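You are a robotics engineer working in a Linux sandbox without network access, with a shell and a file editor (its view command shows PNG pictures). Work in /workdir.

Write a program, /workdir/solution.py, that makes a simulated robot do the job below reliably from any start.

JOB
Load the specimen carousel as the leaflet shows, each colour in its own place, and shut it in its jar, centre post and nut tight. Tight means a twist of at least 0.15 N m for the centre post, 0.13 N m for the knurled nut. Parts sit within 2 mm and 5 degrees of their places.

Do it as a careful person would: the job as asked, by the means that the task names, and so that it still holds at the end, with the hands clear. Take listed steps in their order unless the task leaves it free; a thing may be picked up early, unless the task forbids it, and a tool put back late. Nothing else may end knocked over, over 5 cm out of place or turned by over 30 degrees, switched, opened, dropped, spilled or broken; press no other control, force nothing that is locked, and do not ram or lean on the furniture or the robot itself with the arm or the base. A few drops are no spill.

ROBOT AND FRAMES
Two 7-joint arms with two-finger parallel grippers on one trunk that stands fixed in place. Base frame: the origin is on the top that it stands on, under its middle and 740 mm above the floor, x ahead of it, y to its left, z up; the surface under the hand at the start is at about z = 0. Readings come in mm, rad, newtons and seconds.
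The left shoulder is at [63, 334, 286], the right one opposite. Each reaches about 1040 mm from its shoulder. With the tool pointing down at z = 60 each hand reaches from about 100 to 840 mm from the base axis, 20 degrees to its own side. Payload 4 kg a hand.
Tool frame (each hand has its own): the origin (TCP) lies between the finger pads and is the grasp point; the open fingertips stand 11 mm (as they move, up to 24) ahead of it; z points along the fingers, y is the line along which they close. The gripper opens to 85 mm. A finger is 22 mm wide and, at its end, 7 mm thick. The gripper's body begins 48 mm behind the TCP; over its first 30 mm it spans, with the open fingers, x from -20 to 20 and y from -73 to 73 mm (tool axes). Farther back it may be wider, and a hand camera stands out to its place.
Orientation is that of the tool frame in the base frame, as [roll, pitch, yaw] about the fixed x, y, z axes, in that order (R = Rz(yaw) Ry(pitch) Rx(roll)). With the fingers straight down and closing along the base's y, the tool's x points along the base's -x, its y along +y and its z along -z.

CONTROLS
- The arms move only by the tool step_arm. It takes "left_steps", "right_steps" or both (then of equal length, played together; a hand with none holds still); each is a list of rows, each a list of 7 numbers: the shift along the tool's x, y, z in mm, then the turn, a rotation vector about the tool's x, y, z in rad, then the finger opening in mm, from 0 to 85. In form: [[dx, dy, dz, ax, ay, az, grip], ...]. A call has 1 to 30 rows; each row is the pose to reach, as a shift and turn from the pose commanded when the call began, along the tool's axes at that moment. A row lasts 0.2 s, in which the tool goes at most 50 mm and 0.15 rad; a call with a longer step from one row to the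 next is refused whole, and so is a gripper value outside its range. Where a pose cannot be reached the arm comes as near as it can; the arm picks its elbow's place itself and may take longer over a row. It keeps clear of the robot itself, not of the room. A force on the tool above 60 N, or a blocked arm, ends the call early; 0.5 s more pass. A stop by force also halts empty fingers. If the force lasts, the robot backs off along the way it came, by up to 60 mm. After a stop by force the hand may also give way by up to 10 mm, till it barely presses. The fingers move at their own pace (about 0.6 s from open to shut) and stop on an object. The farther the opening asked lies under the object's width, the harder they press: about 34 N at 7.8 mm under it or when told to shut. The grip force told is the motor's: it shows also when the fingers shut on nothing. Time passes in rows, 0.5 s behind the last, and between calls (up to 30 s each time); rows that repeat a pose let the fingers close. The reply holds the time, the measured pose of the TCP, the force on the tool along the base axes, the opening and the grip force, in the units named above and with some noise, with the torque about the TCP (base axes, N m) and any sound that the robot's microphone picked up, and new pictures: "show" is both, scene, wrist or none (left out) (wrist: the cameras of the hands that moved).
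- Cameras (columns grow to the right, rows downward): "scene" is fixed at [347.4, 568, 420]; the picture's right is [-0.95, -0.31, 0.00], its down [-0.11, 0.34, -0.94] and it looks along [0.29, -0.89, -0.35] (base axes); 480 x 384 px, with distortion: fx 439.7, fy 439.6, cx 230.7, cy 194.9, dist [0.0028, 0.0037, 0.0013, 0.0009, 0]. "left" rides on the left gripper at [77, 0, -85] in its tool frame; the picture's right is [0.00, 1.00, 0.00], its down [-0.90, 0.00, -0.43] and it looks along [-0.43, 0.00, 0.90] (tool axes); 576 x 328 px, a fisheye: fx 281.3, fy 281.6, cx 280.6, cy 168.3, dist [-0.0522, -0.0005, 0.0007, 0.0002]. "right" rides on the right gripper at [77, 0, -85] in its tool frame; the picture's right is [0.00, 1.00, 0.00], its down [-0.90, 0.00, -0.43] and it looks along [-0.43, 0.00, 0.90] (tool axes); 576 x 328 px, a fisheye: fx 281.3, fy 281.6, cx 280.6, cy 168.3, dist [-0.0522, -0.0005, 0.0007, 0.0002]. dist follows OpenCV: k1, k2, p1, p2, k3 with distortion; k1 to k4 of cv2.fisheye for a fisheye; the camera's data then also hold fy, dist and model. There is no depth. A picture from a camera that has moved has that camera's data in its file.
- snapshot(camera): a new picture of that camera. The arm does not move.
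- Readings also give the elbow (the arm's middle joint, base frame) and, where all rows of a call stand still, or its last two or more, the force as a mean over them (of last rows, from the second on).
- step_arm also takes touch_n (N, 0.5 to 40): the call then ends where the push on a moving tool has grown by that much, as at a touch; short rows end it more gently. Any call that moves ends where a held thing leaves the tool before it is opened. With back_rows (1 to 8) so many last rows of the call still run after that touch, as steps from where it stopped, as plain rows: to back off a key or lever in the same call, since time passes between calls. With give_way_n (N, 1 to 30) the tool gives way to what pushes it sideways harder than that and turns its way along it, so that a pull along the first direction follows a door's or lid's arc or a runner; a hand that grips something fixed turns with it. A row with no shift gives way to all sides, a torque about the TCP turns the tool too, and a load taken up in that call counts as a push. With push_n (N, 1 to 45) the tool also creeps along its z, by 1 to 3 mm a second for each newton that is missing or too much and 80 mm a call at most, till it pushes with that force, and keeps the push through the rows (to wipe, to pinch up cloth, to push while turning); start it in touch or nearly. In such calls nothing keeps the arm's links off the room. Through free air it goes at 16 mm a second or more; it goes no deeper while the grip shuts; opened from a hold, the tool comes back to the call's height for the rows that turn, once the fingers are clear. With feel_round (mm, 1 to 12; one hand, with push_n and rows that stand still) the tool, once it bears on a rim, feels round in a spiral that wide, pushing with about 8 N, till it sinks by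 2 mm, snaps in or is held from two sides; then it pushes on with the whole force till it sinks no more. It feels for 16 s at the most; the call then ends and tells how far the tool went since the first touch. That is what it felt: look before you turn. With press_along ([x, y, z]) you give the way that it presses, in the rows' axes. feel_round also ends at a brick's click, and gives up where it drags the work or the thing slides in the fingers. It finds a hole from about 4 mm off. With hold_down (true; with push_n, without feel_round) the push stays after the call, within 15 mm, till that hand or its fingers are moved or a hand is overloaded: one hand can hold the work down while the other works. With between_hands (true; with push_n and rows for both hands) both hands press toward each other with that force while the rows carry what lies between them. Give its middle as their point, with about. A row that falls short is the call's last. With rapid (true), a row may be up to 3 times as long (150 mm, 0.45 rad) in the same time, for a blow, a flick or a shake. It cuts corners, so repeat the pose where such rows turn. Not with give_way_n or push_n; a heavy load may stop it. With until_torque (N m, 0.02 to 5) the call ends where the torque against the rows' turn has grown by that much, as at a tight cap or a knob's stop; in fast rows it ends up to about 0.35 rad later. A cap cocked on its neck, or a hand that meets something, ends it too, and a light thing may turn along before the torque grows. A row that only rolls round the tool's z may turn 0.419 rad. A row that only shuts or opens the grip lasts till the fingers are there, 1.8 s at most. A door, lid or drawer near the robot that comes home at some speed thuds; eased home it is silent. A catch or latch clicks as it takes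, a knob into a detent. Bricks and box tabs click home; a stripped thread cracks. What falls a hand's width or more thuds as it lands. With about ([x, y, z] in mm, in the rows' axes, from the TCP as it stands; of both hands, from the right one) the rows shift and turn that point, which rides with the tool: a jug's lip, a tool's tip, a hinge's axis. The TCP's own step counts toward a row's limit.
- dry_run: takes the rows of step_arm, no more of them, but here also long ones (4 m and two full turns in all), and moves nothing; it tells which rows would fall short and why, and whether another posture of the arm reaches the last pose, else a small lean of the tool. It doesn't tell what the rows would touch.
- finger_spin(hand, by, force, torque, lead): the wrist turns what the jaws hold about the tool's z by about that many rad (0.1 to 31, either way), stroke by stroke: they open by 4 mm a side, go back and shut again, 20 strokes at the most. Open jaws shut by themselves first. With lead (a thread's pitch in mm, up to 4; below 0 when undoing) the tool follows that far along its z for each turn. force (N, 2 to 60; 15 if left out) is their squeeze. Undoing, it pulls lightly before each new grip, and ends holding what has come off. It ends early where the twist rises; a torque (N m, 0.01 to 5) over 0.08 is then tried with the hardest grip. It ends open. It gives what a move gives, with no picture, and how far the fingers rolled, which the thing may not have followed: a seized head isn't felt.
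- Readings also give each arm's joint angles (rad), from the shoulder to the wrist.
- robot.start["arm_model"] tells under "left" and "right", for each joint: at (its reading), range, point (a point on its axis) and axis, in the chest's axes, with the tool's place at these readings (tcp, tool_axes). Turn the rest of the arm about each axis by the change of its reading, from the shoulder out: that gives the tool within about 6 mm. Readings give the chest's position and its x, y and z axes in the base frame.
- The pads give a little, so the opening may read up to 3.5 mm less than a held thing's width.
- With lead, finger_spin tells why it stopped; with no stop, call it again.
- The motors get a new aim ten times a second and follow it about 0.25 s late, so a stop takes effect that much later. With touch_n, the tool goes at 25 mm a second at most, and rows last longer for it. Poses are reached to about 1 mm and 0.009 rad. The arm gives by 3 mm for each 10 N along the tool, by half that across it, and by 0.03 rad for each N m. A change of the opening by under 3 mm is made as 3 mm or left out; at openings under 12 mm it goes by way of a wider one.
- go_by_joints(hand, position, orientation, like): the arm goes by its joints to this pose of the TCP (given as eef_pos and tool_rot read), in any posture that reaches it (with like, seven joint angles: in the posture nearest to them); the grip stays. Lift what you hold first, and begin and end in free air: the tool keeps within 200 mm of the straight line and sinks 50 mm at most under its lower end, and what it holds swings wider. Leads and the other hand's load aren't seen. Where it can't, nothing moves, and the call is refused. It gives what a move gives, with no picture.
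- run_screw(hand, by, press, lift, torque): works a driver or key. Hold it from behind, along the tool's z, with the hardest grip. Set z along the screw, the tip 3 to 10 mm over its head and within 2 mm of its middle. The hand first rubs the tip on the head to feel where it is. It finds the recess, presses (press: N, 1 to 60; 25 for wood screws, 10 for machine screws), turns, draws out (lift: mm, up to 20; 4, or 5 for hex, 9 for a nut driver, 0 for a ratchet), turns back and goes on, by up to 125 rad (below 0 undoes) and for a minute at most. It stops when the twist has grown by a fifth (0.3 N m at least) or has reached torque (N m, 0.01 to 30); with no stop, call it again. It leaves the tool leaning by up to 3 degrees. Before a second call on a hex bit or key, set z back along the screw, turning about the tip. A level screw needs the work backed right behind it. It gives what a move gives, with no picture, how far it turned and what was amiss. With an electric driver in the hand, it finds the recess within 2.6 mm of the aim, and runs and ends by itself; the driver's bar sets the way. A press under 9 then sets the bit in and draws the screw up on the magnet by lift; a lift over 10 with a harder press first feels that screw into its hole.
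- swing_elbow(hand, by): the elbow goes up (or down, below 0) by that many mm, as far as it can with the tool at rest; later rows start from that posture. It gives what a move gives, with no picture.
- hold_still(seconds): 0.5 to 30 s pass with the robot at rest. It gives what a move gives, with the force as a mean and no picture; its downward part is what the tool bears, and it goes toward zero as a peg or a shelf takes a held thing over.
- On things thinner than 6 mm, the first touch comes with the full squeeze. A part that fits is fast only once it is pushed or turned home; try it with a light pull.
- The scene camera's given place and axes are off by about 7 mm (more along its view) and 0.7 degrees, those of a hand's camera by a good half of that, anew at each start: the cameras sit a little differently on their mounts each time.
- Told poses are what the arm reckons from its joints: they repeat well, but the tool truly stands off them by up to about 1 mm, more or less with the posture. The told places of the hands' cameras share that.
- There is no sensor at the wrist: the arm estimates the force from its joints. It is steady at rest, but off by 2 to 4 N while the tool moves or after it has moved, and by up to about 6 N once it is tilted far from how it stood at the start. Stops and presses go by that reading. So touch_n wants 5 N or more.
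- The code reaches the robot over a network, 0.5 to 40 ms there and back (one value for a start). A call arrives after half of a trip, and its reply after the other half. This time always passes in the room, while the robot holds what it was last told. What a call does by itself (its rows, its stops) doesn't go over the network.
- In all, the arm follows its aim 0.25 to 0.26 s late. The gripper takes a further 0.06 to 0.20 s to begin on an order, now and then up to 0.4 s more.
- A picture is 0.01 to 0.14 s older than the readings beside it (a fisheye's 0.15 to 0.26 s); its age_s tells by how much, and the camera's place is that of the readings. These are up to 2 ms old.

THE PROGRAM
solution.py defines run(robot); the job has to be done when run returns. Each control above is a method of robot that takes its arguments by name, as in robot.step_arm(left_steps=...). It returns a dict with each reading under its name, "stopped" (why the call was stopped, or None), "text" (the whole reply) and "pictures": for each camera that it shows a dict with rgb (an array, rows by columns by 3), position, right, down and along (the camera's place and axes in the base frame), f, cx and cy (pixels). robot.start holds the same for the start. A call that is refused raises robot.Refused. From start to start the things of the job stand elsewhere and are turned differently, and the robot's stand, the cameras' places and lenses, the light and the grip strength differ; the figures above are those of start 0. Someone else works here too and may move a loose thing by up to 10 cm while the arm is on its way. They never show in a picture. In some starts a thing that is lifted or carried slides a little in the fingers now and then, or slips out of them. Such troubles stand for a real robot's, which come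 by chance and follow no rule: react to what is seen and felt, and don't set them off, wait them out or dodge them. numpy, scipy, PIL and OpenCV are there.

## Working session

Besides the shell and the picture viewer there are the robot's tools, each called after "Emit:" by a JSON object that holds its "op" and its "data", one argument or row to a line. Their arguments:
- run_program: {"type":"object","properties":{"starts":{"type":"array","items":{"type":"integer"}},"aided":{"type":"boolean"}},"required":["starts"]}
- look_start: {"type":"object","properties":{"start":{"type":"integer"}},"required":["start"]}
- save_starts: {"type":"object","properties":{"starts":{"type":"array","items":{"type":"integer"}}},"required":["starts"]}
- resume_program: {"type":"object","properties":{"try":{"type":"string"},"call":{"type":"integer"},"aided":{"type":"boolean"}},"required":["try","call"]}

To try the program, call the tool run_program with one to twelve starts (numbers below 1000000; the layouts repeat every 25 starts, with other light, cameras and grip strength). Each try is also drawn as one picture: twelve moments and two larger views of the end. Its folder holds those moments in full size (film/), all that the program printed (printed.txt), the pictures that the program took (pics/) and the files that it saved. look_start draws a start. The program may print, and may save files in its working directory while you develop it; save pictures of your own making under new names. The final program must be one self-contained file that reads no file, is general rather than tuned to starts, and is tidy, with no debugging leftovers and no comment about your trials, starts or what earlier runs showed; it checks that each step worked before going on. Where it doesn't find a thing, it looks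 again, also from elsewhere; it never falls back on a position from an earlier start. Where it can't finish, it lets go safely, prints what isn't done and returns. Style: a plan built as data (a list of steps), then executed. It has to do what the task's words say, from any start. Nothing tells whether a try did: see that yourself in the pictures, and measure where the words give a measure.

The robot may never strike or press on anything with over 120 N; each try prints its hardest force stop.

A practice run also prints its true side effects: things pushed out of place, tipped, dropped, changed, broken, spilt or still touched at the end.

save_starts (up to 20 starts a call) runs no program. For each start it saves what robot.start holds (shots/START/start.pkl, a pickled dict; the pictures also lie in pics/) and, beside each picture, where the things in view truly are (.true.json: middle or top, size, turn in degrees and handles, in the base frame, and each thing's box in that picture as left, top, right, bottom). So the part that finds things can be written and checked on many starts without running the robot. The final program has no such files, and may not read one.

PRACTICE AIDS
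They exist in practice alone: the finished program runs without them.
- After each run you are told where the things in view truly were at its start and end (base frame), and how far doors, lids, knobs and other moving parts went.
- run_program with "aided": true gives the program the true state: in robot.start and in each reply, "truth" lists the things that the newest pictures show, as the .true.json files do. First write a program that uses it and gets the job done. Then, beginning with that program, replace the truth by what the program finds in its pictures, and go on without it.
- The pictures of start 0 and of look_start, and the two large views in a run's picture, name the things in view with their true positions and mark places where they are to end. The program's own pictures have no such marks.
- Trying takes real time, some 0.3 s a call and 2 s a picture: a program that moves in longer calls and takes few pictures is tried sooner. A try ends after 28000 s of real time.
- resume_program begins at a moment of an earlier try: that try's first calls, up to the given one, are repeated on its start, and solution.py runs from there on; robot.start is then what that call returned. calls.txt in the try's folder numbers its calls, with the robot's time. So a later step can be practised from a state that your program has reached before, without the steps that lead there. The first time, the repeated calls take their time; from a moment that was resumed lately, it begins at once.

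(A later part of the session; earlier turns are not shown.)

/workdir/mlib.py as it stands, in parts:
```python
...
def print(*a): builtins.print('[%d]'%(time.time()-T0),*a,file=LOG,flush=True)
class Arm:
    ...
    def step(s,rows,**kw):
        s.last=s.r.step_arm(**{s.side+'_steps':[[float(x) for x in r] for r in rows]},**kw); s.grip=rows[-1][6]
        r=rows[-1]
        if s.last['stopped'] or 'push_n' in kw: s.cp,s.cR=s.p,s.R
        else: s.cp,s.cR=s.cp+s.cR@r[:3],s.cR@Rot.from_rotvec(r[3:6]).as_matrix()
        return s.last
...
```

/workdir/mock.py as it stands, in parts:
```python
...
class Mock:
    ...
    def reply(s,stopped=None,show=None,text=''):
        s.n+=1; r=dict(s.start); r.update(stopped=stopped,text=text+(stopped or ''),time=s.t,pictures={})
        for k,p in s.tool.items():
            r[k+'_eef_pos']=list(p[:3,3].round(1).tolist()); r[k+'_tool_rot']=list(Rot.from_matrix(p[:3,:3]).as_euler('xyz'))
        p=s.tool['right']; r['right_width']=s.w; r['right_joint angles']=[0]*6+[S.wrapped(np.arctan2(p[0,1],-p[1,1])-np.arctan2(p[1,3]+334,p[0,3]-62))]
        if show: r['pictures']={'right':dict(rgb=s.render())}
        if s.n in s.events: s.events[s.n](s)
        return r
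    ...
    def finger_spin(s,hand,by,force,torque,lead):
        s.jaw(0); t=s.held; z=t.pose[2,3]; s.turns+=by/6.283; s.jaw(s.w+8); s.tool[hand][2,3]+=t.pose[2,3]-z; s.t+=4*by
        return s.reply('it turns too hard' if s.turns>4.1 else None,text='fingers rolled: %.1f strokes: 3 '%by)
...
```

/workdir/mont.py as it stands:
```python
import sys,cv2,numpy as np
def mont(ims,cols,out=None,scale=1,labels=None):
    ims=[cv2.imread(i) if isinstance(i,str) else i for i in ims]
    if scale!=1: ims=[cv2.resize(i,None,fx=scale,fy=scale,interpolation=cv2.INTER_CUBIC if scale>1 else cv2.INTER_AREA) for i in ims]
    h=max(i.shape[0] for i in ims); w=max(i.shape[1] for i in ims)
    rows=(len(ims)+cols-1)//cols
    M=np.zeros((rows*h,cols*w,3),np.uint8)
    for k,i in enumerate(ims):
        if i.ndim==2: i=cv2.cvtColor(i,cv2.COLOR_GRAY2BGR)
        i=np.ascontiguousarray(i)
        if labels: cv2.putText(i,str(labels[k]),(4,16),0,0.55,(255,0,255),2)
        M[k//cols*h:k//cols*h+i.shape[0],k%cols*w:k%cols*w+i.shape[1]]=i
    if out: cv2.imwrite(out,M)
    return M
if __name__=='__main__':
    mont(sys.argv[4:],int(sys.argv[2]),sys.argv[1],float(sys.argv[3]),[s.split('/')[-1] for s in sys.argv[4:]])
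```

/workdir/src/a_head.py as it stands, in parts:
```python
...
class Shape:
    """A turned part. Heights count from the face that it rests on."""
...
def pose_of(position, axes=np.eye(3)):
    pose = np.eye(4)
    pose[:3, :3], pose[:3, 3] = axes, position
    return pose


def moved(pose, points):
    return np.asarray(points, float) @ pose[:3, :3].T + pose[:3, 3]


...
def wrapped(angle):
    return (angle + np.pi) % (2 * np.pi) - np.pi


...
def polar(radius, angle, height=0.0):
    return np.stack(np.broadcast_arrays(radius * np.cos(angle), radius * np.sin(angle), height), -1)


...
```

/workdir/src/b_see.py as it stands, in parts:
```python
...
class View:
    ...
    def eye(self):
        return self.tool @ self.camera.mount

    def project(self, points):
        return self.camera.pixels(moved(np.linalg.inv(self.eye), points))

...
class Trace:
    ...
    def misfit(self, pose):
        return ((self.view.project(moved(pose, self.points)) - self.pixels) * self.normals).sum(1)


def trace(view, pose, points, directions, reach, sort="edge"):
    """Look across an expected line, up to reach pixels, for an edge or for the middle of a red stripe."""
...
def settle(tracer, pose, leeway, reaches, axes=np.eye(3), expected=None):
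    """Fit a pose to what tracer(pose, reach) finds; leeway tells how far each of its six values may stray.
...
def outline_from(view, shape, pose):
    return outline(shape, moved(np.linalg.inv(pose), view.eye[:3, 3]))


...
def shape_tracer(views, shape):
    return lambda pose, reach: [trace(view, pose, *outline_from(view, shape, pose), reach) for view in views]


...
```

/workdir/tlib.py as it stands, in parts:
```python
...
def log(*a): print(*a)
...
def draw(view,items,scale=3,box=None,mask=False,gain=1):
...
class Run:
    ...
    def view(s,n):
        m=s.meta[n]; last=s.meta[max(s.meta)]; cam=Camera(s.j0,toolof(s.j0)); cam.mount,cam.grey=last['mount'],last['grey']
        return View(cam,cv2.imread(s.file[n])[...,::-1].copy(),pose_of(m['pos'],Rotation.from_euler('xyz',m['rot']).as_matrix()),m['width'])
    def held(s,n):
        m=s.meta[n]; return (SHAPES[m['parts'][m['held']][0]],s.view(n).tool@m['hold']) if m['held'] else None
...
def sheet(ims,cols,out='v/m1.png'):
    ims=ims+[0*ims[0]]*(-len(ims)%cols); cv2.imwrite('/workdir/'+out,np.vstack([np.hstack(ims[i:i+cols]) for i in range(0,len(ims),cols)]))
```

View /workdir/v/m1.png

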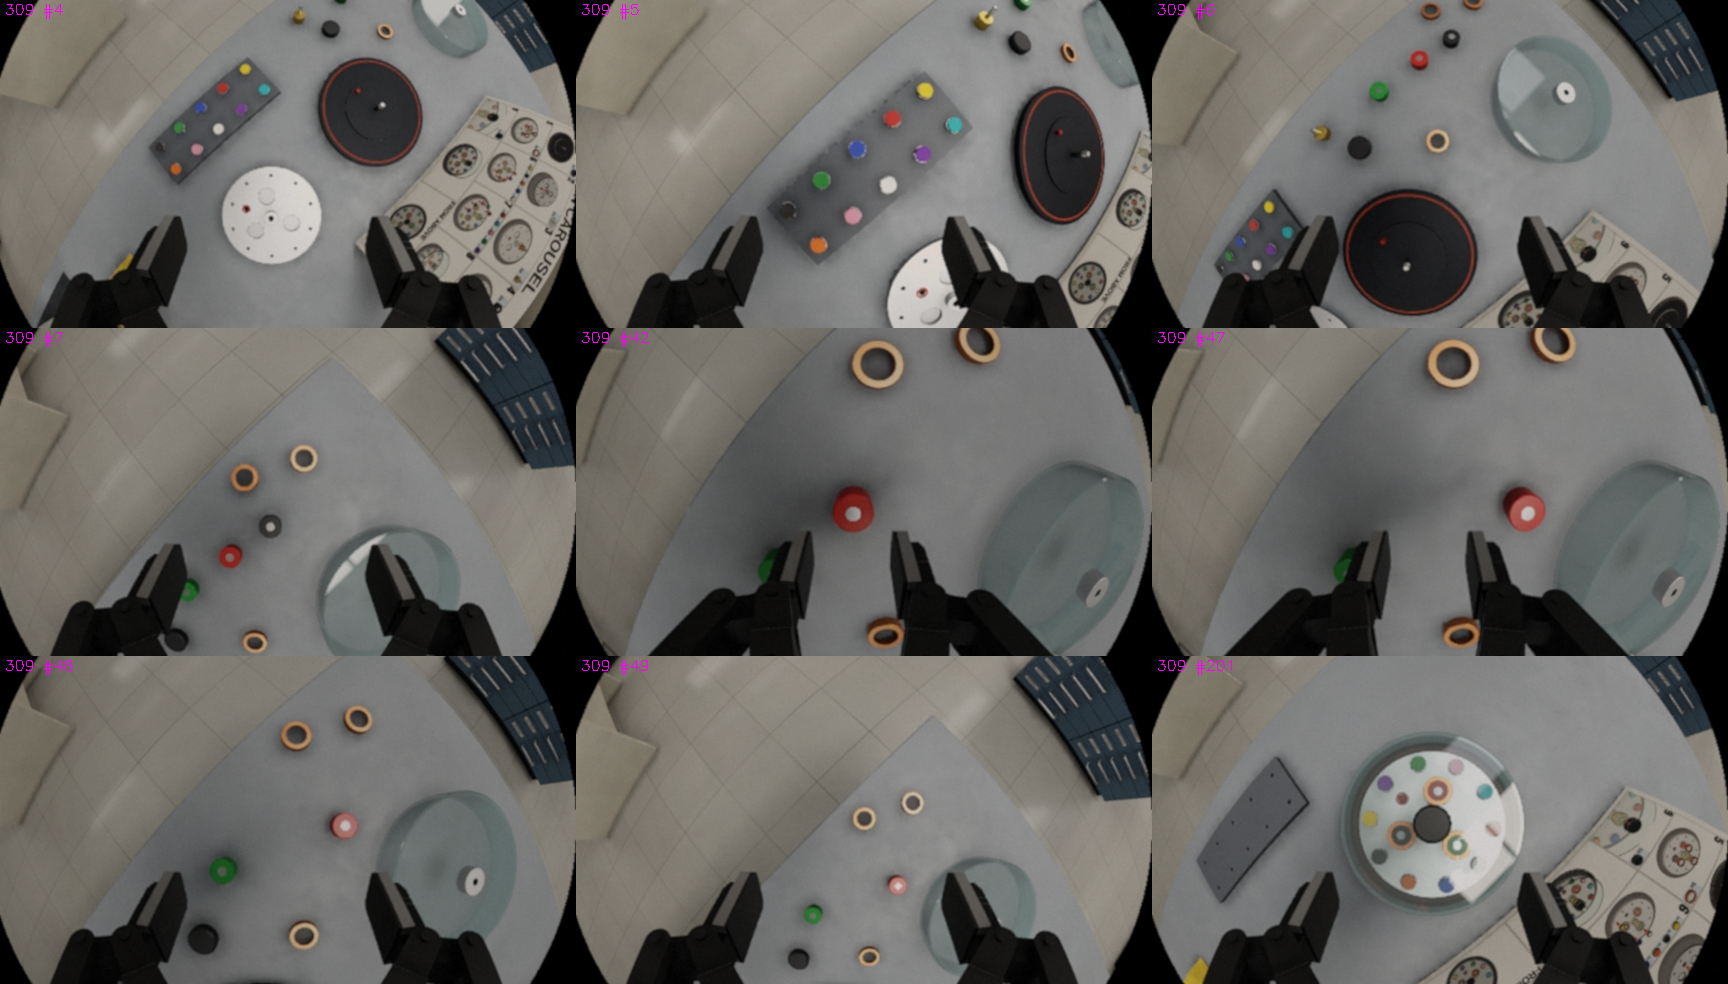

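```bash
cd /workdir
cat > q.py <<'E'
from tlib import *
import re
import matplotlib
E
python3 q.py 2>&1 | tail -1
cat > q.py <<'E'
from tlib import *
import re
ims=[]
for s,names in ((309,['yellow stub','white stub','black stub','green mount',"black mount's collar",'centre post','knurled nut']),(302,['yellow stub','white stub','black stub','green mount',"black mount's collar",'centre post','knurled nut'])):
    R=Run('011_start%d'%s); row=[]
    for nm in names:
        n=[n for n in R.pics if R.meta[n]['held']==nm][-1]; k=max(p for p in R.pics if p<n)
        sh,p=R.held(n); v=R.view(n); c=v.project(moved(p,[0,0,sh.top/3])[None])[0]; h=36 if 'stub' in nm else 60
        a=cv2.resize(draw(v,[],6,(c[0],c[1],h),gain=1.5),(250,250),interpolation=cv2.INTER_AREA)
        v=R.view(k); p=R.meta[k+1]['parts'][nm][2]; c=v.project(moved(p,[0,0,sh.top/3])[None])[0]
        b=cv2.resize(draw(v,[],6,(c[0],c[1],h*3//4),gain=1.2),(250,250),interpolation=cv2.INTER_AREA)
        row.append(np.vstack([b,a]))
    ims+=row
sheet(ims,7)
E
python3 q.py
```

```text
ModuleNotFoundError: No module named 'matplotlib'
```

View /workdir/v/m1.png

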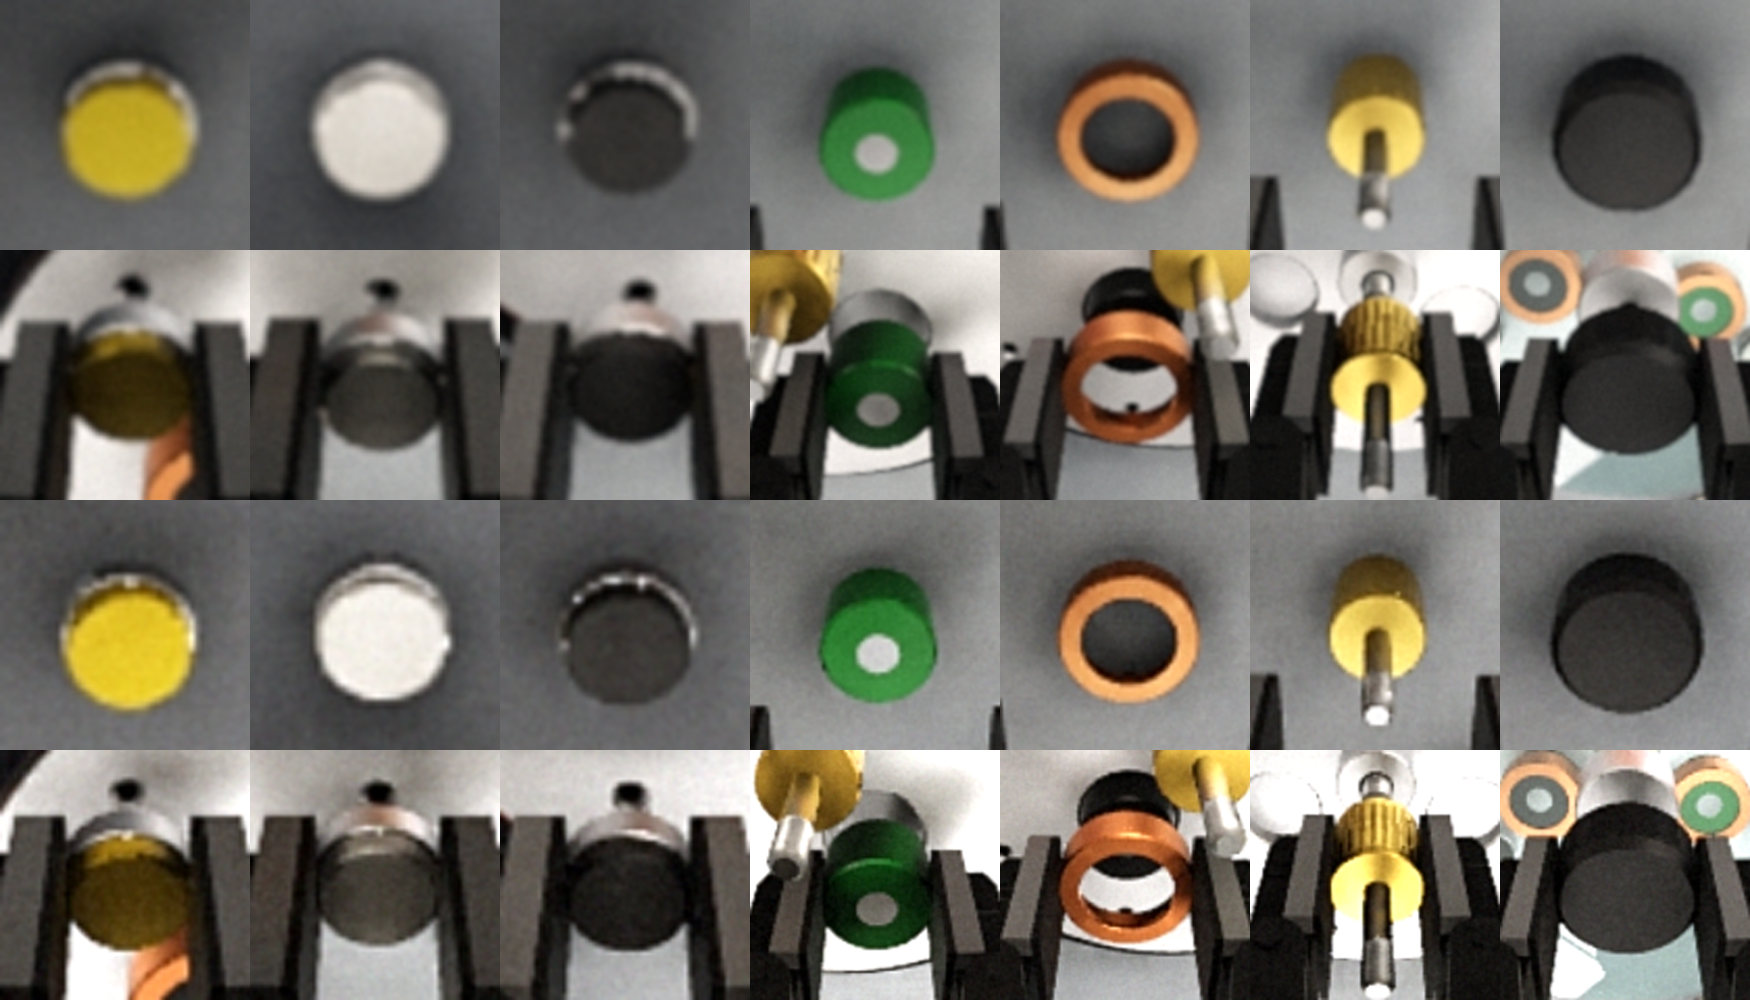

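```bash
cd /workdir; cat > dims.py <<'E'
from tlib import *
import re,collections
D=collections.defaultdict(list)
for s in (220,301,302,303,304,306,307,308,309,326):
    R=Run('011_start%d'%s)
    for n in R.pics:
        h=R.meta[n]['held']
        if h and R.meta[n]['width']>10 and n+1 in R.meta and R.meta[n-1]['held'] is None:
            kind=R.meta[n]['parts'][h][0]; k=max(p for p in R.pics if p<n); v=R.view(n)
            D[kind].append((R.view(k),R.meta[k+1]['parts'][h][2],v,v.tool@R.meta[n+1]['hold'],s,h))
def fit(kind,make,x0,names):
    items=[(a,p) for a,p,_,_,_,_ in D[kind]]+[(b,q) for _,_,b,q,_,_ in D[kind]]; N=len(D[kind])
    x=np.array(x0,float)
    for it in range(4):
        H=np.eye(len(x))*0.5; g=(x-x0)*0.5; shares=[]
        for i,(v,p) in enumerate(items):
            sh=make(*x); p,share=settle(shape_tracer([v],sh),p,(2,2,0,0,0,0),(1.5,1.25)); items[i]=(v,p); shares.append(share)
            pts,dr=outline_from(v,sh,p); t=trace(v,p,pts,dr,1.25)
            if len(t.points)<20: continue
            e=t.misfit(p); r=np.hypot(t.points[:,0],t.points[:,1]); z=t.points[:,2]
            def warp(sh2):
                q=t.points.copy()
                C=[(a,b,a2,b2) for d,d2 in zip(sh.drums,sh2.drums) for a,b,a2,b2 in((d[0],d[1],d2[0],d2[1]),(d[0],d[2],d2[0],d2[2]))]+[(*m,*m2) for m,m2 in zip(sh.marks,sh2.marks)]
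                for a,b,a2,b2 in C:
                    m=abs(r-a)<1e-3; q[m,:2]=t.points[m,:2]*a2/a; q[m&(abs(z-b)<1e-3),2]=b2
                return ((v.project(moved(p,q))-t.pixels)*t.normals).sum(1)
            J=np.column_stack([(warp(make(*(x+d)))-e)/.01 for d in np.eye(len(x))*.01]); K=np.column_stack([(t.misfit(pose_of(p[:3,3]+d,p[:3,:3]))-e)/.01 for d in np.eye(3)[:2]*.01])
            w=1/(1+(e/.4)**2); P=np.linalg.solve(K.T@(w[:,None]*K),K.T@(w[:,None]*J)); J=J-K@P
            H+=J.T@(w[:,None]*J); g+=J.T@(w*e)
        x-=np.linalg.solve(H,g); print(kind,dict(zip(names.split(),x.round(2).tolist())),'share stand %.2f held %.2f'%(np.mean(shares[:N]),np.mean(shares[N:])))
    sh=make(*x); out=[]
    for (v,p),(_,p0,_,q0,s,h) in zip(items[N:],D[kind]):
        ax=v.tool[:3,:3]; f,fs=settle(shape_tracer([v],sh),p,(2,.5,2,.02,.1,0),(3,1.5,1.25),ax)
        out.append(np.r_[(p-q0)[:2,3]@ax[:2,:2],(f-p)[:3,3]@ax,np.degrees(Rotation.from_matrix(f[:3,:3]@p[:3,:3].T).as_rotvec()@ax)[1]])
    print('  new-old xy, free-constrained xyz, pitch',np.mean(out,0),np.std(out,0),'stand new-old',np.mean([(p-d[1])[:2,3]@v.tool[:2,:2] for (v,p),d in zip(items[:N],D[kind])],0))
fit('stub',lambda r1,b,h1,r2,h2:Shape(((r1,b,h1),(r2,h1,h2),(1.6,-8,0)),(),(0,8,10)),[9,0,6,8,10],'r1 b h1 r2 h2')
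fit('mount',lambda r,b,h,r2,h2:Shape(((r,b,h),),((r2,h2),),(0,8,10)),[12.5,0,18,4.6,19],'r b h r2 h2')
fit('collar',lambda r,b,h,r2:Shape(((r,b,h),),((r2,h),),(0,8,10)),[15,0,10,10.4],'r b h r2')
fit('post',lambda r,b,h,r2,h2:Shape(((r,b,h),(r2,h,h2)),(),(0,8,10)),[10,0,22,3,50],'r b h r2 h2')
fit('nut',lambda r,b,h:Shape(((r,b,h),),(),(0,8,10)),[15.5,0,15],'r b h')
E
time python3 dims.py
```

```text
stub {'r1': 9.08, 'b': -0.91, 'h1': 4.88, 'r2': 8.04, 'h2': 8.91} share stand 0.76 held 0.65
stub {'r1': 9.13, 'b': -0.21, 'h1': 5.11, 'r2': 8.03, 'h2': 9.14} share stand 0.83 held 0.67
stub {'r1': 9.23, 'b': -0.78, 'h1': 4.32, 'r2': 8.07, 'h2': 8.41} share stand 0.85 held 0.71
stub {'r1': 9.25, 'b': -0.28, 'h1': 4.59, 'r2': 8.07, 'h2': 8.68} share stand 0.85 held 0.72
  new-old xy, free-constrained xyz, pitch [-0.79  0.06  0.05 -0.02  0.19  1.5 ] [0.25 0.22 0.32 0.11 0.31 2.44] stand new-old [-0.37 -0.05]
mount {'r': 12.44, 'b': 1.09, 'h': 18.31, 'r2': 4.59, 'h2': 19.41} share stand 0.90 held 0.90
mount {'r': 12.41, 'b': 1.46, 'h': 18.49, 'r2': 4.58, 'h2': 19.61} share stand 0.91 held 0.93
mount {'r': 12.4, 'b': 1.57, 'h': 18.55, 'r2': 4.58, 'h2': 19.68} share stand 0.91 held 0.93
mount {'r': 12.4, 'b': 1.6, 'h': 18.57, 'r2': 4.57, 'h2': 19.7} share stand 0.91 held 0.93
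  new-old xy, free-constrained xyz, pitch [ 0.43 -0.01 -0.01 -0.01  0.03 -0.06] [0.18 0.04 0.38 0.03 0.56 0.41] stand new-old [0.3 0. ]
collar {'r': 14.7, 'b': 2.06, 'h': 12.05, 'r2': 10.25} share stand 0.97 held 0.85
collar {'r': 14.58, 'b': 2.8, 'h': 12.85, 'r2': 10.19} share stand 0.97 held 0.60
collar {'r': 14.53, 'b': 3.04, 'h': 13.18, 'r2': 10.17} share stand 0.97 held 0.66
collar {'r': 14.51, 'b': 3.0, 'h': 13.23, 'r2': 10.18} share stand 0.97 held 0.71
  new-old xy, free-constrained xyz, pitch [ 1.21 -0.1   0.22  0.05  0.08 -0.4 ] [0.76 0.23 0.95 0.19 0.55 1.82] stand new-old [ 1.13 -0.01]
post {'r': 9.9, 'b': 0.06, 'h': 21.96, 'r2': 2.9, 'h2': 49.82} share stand 0.82 held 0.71
post {'r': 9.82, 'b': 0.29, 'h': 22.12, 'r2': 2.84, 'h2': 49.71} share stand 0.85 held 0.82
post {'r': 9.77, 'b': 0.68, 'h': 22.42, 'r2': 2.8, 'h2': 49.8} share stand 0.87 held 0.87
post {'r': 9.74, 'b': 0.88, 'h': 22.58, 'r2': 2.78, 'h2': 49.83} share stand 0.89 held 0.88
  new-old xy, free-constrained xyz, pitch [ 0.53 -0.08  0.07 -0.07  0.09  0.04] [0.08 0.05 0.22 0.08 0.27 0.12] stand new-old [ 0.47 -0.05]
nut {'r': 15.84, 'b': 0.37, 'h': 14.67} share stand 0.68 held 0.73
nut {'r': 15.94, 'b': 0.48, 'h': 14.53} share stand 0.85 held 0.87
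nut {'r': 15.98, 'b': 0.55, 'h': 14.5} share stand 0.86 held 0.88
nut {'r': 16.0, 'b': 0.57, 'h': 14.47} share stand 0.87 held 0.88
  new-old xy, free-constrained xyz, pitch [-0.26 -0.03 -0.07 -0.01  0.06 -0.15] [0.06 0.11 0.28 0.01 0.38 0.16] stand new-old [-0.26 -0.05]
real	0m10.320s
user	0m9.741s
sys	0m0.716s
```

```bash
cd /workdir; python3 - <<'E'
s=open('dims.py').read(); s=s[:s.index("fit('stub'")]
s+='''
fit('stub',lambda r1,h1,r2:Shape(((r1,0,h1),(r2,h1,10),(1.6,-8,0)),(),(0,8,10)),[9,6,8],'r1 h1 r2')
fit('stub',lambda r1,h1,r2,h2:Shape(((r1,0,h1),(r2,h1,h2),(1.6,-8,0)),(),(0,8,10)),[9,5,8,9],'r1 h1 r2 h2')
fit('mount',lambda r,h,r2:Shape(((r,0,h),),((r2,19),),(0,8,10)),[12.5,18,4.6],'r h r2')
fit('collar',lambda r,r2:Shape(((r,0,10),),((r2,10),),(0,8,10)),[15,10.4],'r r2')
fit('post',lambda r,h,r2,h2:Shape(((r,0,h),(r2,h,h2)),(),(0,8,10)),[10,22,3,50],'r h r2 h2')
fit('nut',lambda r,h:Shape(((r,0,h),),(),(0,8,10)),[15.5,15],'r h')
'''
open('dims.py','w').write(s)
E
python3 dims.py | awk '/new-old/{print p; print} {p=$0}'
cat > q.py <<'E'
from tlib import *
ims=[]
for s,names in ((302,['yellow stub','pink stub','blue stub','orange stub']),(326,['yellow stub','pink stub','blue stub','orange stub'])):
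    R=Run('011_start%d'%s)
    for nm in names:
        n=[n for n in R.pics if R.meta[n]['held']==nm][-1]
        v=R.view(n); sh,p=R.held(n+0); p=v.tool@R.meta[n+1]['hold']; c=v.project(moved(p,[0,0,sh.top/3])[None])[0]
        ims.append(draw(v,[(sh,p)],6,(c[0],c[1],36),gain=1.6))
sheet(ims,4)
E
python3 q.py
```

```text
stub {'r1': 8.97, 'h1': 5.63, 'r2': 7.9} share stand 0.80 held 0.69
  new-old xy, free-constrained xyz, pitch [-0.    0.02 -0.55  0.01  0.97  1.21] [0.16 0.22 0.29 0.11 0.42 1.98] stand new-old [ 0.07 -0.03]
stub {'r1': 9.24, 'h1': 4.69, 'r2': 8.07, 'h2': 8.78} share stand 0.85 held 0.72
  new-old xy, free-constrained xyz, pitch [-0.48  0.07 -0.03 -0.02  0.01  0.9 ] [0.27 0.22 0.28 0.05 0.29 2.16] stand new-old [-0.19 -0.05]
mount {'r': 12.43, 'h': 17.69, 'r2': 4.6} share stand 0.91 held 0.92
  new-old xy, free-constrained xyz, pitch [-0.1  -0.   -0.26 -0.01  0.09 -0.78] [0.05 0.03 0.39 0.03 0.55 0.39] stand new-old [-0.07  0.01]
collar {'r': 14.9, 'r2': 10.42} share stand 0.97 held 0.85
  new-old xy, free-constrained xyz, pitch [ 0.    0.    0.4  -0.01 -0.59  0.11] [0.04 0.05 0.92 0.07 0.94 1.78] stand new-old [ 0.02 -0.  ]
post {'r': 9.8, 'h': 21.87, 'r2': 2.8, 'h2': 49.34} share stand 0.89 held 0.88
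  new-old xy, free-constrained xyz, pitch [ 0.09 -0.08 -0.02 -0.06  0.   -0.02] [0.07 0.06 0.18 0.08 0.22 0.19] stand new-old [ 0.15 -0.04]
nut {'r': 16.06, 'h': 14.0} share stand 0.88 held 0.88
  new-old xy, free-constrained xyz, pitch [-0.61 -0.03 -0.03 -0.   -0.02 -0.13] [0.07 0.1  0.28 0.01 0.39 0.12] stand new-old [-0.52 -0.05]
```

View /workdir/v/m1.png

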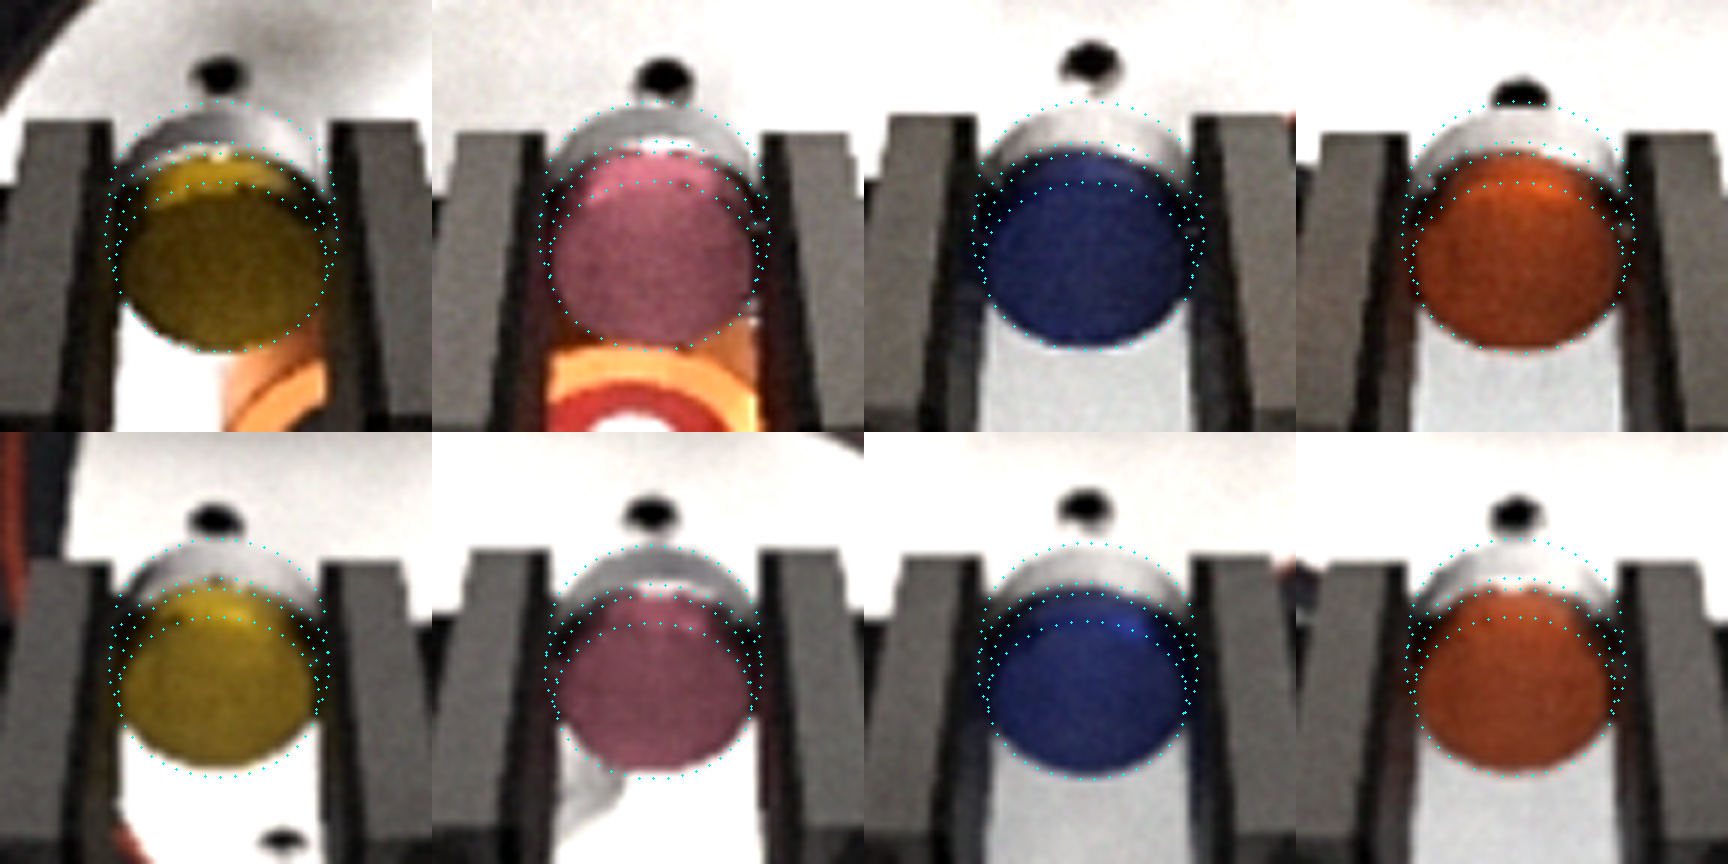

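```bash
cd /workdir; cat > q.py <<'E'
from tlib import *
import re
rows=[]
for f in sorted(glob.glob('runs/011_start*/log.txt')):
    for m in re.finditer(r"#(\d+) step.*? p=\[(.*?)\] rot=\[(.*?)\].*? w=(\S+)/\S+ q=\[(.*?)\]",open(f).read()):
        p=np.array(m[2].split(','),float); r=np.array(m[3].split(','),float); q=np.array(m[5].split(),float)
        T=pose_of(p,Rotation.from_euler('xyz',r).as_matrix()); w=p-310*T[:3,2]-[62.5,-334.7,286]; sp=np.linalg.norm(w); b=np.arctan2(w[1],w[0])
        dip=np.arccos(np.clip((315**2+sp**2-420**2)/(630*sp),-1,1))-np.arcsin(w[2]/sp); fa=polar(np.cos(dip),b,-np.sin(dip)); un=polar(-np.sin(dip),b,-np.cos(dip))
        rows.append((np.arccos(fa@T[:3,2]),np.arctan2(T[:3,2]@np.cross(fa,un),T[:3,2]@un),-r[1],wrapped(r[2]-b),sp,f[14:-8],m[1],p,q))
rows.sort(key=lambda r:r[0]); last=-1
for r in rows:
    if r[0]<0.5 and r[0]-last>0.012: last=r[0]; print('bend %.2f twist %.2f tilt %.2f off %.2f span %.0f'%r[:5],*r[5:])
print(max(r[2] for r in rows))
E
python3 q.py; grep -h -A1 "step\[1\] {} .*w=3[01]" runs/011_start309/log.txt | grep -o "w=3[01]\S*" | sort | uniq -c; grep "hold knurled" -B1 runs/011_start309/log.txt | cut -c1-160
```

```text
bend 0.02 twist -3.14 tilt 0.62 off -0.00 span 503 220 101 [ 744.5 -389.5   42.4] [-0.1  0.9 -0.   1.6 -0.1 -0.   0.1]
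bend 0.03 twist -0.01 tilt 0.63 off -0.00 span 505 220 104 [ 746.3 -390.9   69.8] [-0.1  0.8 -0.   1.6 -0.1  0.   0.1]
bend 0.05 twist -3.11 tilt 0.63 off -0.00 span 505 220 102 [ 747.2 -390.7   26.8] [-0.1  0.9 -0.   1.6 -0.1 -0.   0.1]
bend 0.13 twist 0.02 tilt 0.52 off 0.00 span 517 302 39 [ 733.2 -371.7   35. ] [-0.1  0.9  0.   1.6 -0.1  0.1  0.1]
bend 0.16 twist -0.02 tilt 0.53 off -0.00 span 533 303 99 [ 749.3 -374.8   28.4] [-0.1  0.9 -0.   1.5 -0.   0.2  0. ]
bend 0.18 twist -0.84 tilt 0.56 off -0.25 span 531 307 68 [ 753.7 -376.8   27.8] [ 0.1  0.9  0.2  1.5 -0.1  0.1 -0.2]
bend 0.19 twist -0.04 tilt 0.53 off -0.00 span 536 303 97 [ 751.7 -374.1   44. ] [-0.1  0.9  0.   1.5 -0.   0.2  0. ]
bend 0.22 twist -0.02 tilt 0.52 off -0.01 span 543 309 75 [ 758.  -374.7   43.2] [-0.1  0.9  0.   1.5 -0.1  0.2  0.1]
bend 0.23 twist 0.02 tilt 0.50 off 0.00 span 548 306 70 [ 755.3 -393.7   26.8] [-0.1  0.9  0.   1.5 -0.   0.2  0. ]
bend 0.25 twist -0.57 tilt 0.56 off -0.25 span 533 307 69 [ 753.5 -376.4   73.4] [ 0.1  0.9  0.2  1.5 -0.1  0.2 -0.2]
bend 0.26 twist -0.00 tilt 0.53 off 0.00 span 544 309 78 [ 758.5 -375.5   69.6] [-0.1  0.9  0.   1.5 -0.1  0.3  0.1]
bend 0.28 twist -0.00 tilt 0.48 off 0.00 span 551 306 68 [ 754.6 -393.7   41.6] [-0.1  0.9  0.   1.5 -0.   0.3  0. ]
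bend 0.32 twist -0.01 tilt 0.46 off -0.01 span 560 307 95 [ 758.7 -363.7   29. ] [-0.   0.9  0.   1.4 -0.   0.3  0. ]
bend 0.33 twist -2.54 tilt 0.81 off -0.26 span 470 308 34 [ 748.5 -400.5   75.4] [ 0.3  0.9  0.5  1.8  0.4 -0.3 -0.8]
bend 0.35 twist 0.00 tilt 0.00 off -0.02 span 335 303 24 [ 319.4 -125.6   36.4] [ 0.4  0.6 -0.4  2.2  0.6  0.4 -0.6]
bend 0.36 twist 0.00 tilt -0.01 off -0.00 span 336 326 14 [ 328.2 -141.3   36.2] [ 0.3  0.6 -0.4  2.2  0.6  0.4 -0.6]
bend 0.37 twist -2.62 tilt 0.81 off -0.25 span 471 308 31 [ 748.  -402.4   49. ] [ 0.3  1.   0.5  1.8  0.4 -0.3 -0.8]
bend 0.39 twist -0.00 tilt 0.00 off -0.00 span 354 309 14 [ 363.6 -158.1   36.4] [ 0.2  0.6 -0.5  2.2  0.6  0.5 -0.6]
bend 0.40 twist -0.00 tilt 0.46 off -0.01 span 564 307 97 [ 758.4 -364.    71.2] [-0.   0.9  0.   1.4 -0.   0.4  0. ]
bend 0.41 twist -0.01 tilt 0.45 off -0.01 span 371 309 201 [ 503.2 -327.9  216.5] [ 0.1  0.2  0.1  2.1 -0.   0.4  0. ]
bend 0.43 twist 0.00 tilt 0.44 off 0.01 span 378 301 90 [ 509.4 -337.4  215.9] [-0.5  0.2 -0.5  2.1  0.3  0.4 -0.3]
bend 0.44 twist 0.01 tilt 0.38 off 0.00 span 575 220 75 [ 751.3 -376.1   26.9] [-0.1  1.   0.   1.4 -0.1  0.4  0.1]
bend 0.45 twist 0.06 tilt 0.44 off 0.06 span 400 0 44 [ 534.4 -353.7  218.2] [-0.3  0.3 -0.3  2.   0.1  0.5 -0.1]
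bend 0.47 twist 0.01 tilt 0.38 off 0.00 span 575 220 73 [ 749.9 -375.5   41.4] [-0.   0.9  0.   1.4 -0.1  0.5  0.1]
bend 0.48 twist -0.00 tilt 0.00 off 0.00 span 332 308 11 [ 306.7 -135.7   82. ] [ 0.2  0.5 -0.6  2.2  0.5  0.5 -0.5]
bend 0.49 twist 0.00 tilt 0.00 off -0.00 span 405 305 13 [ 408.7 -132.4   36.2] [ 0.2  0.7 -0.5  2.   0.6  0.6 -0.5]
0.808
      2 w=30.0/0
      2 w=30.0/40
      2 w=30.4/40
[2851]   #194 step[14] {'show': 'wrist'} t=582.4 p=[538.2, -330.4, 132.4] rot=[-3.141, -0.003, 0.009] F=[-0.2, -0.6, 2.2] Tz=0.11 w=32.0/40 q=[-0.   0.6 -0.   1
[2851] hold knurled nut [-0.33  0.   26.4 ] shift [ 0.23  0.22 -0.  ] 0.72 free [ 0.29  0.19 -0.26] [ 0.33 -1.47 -0.  ] 0.82
```

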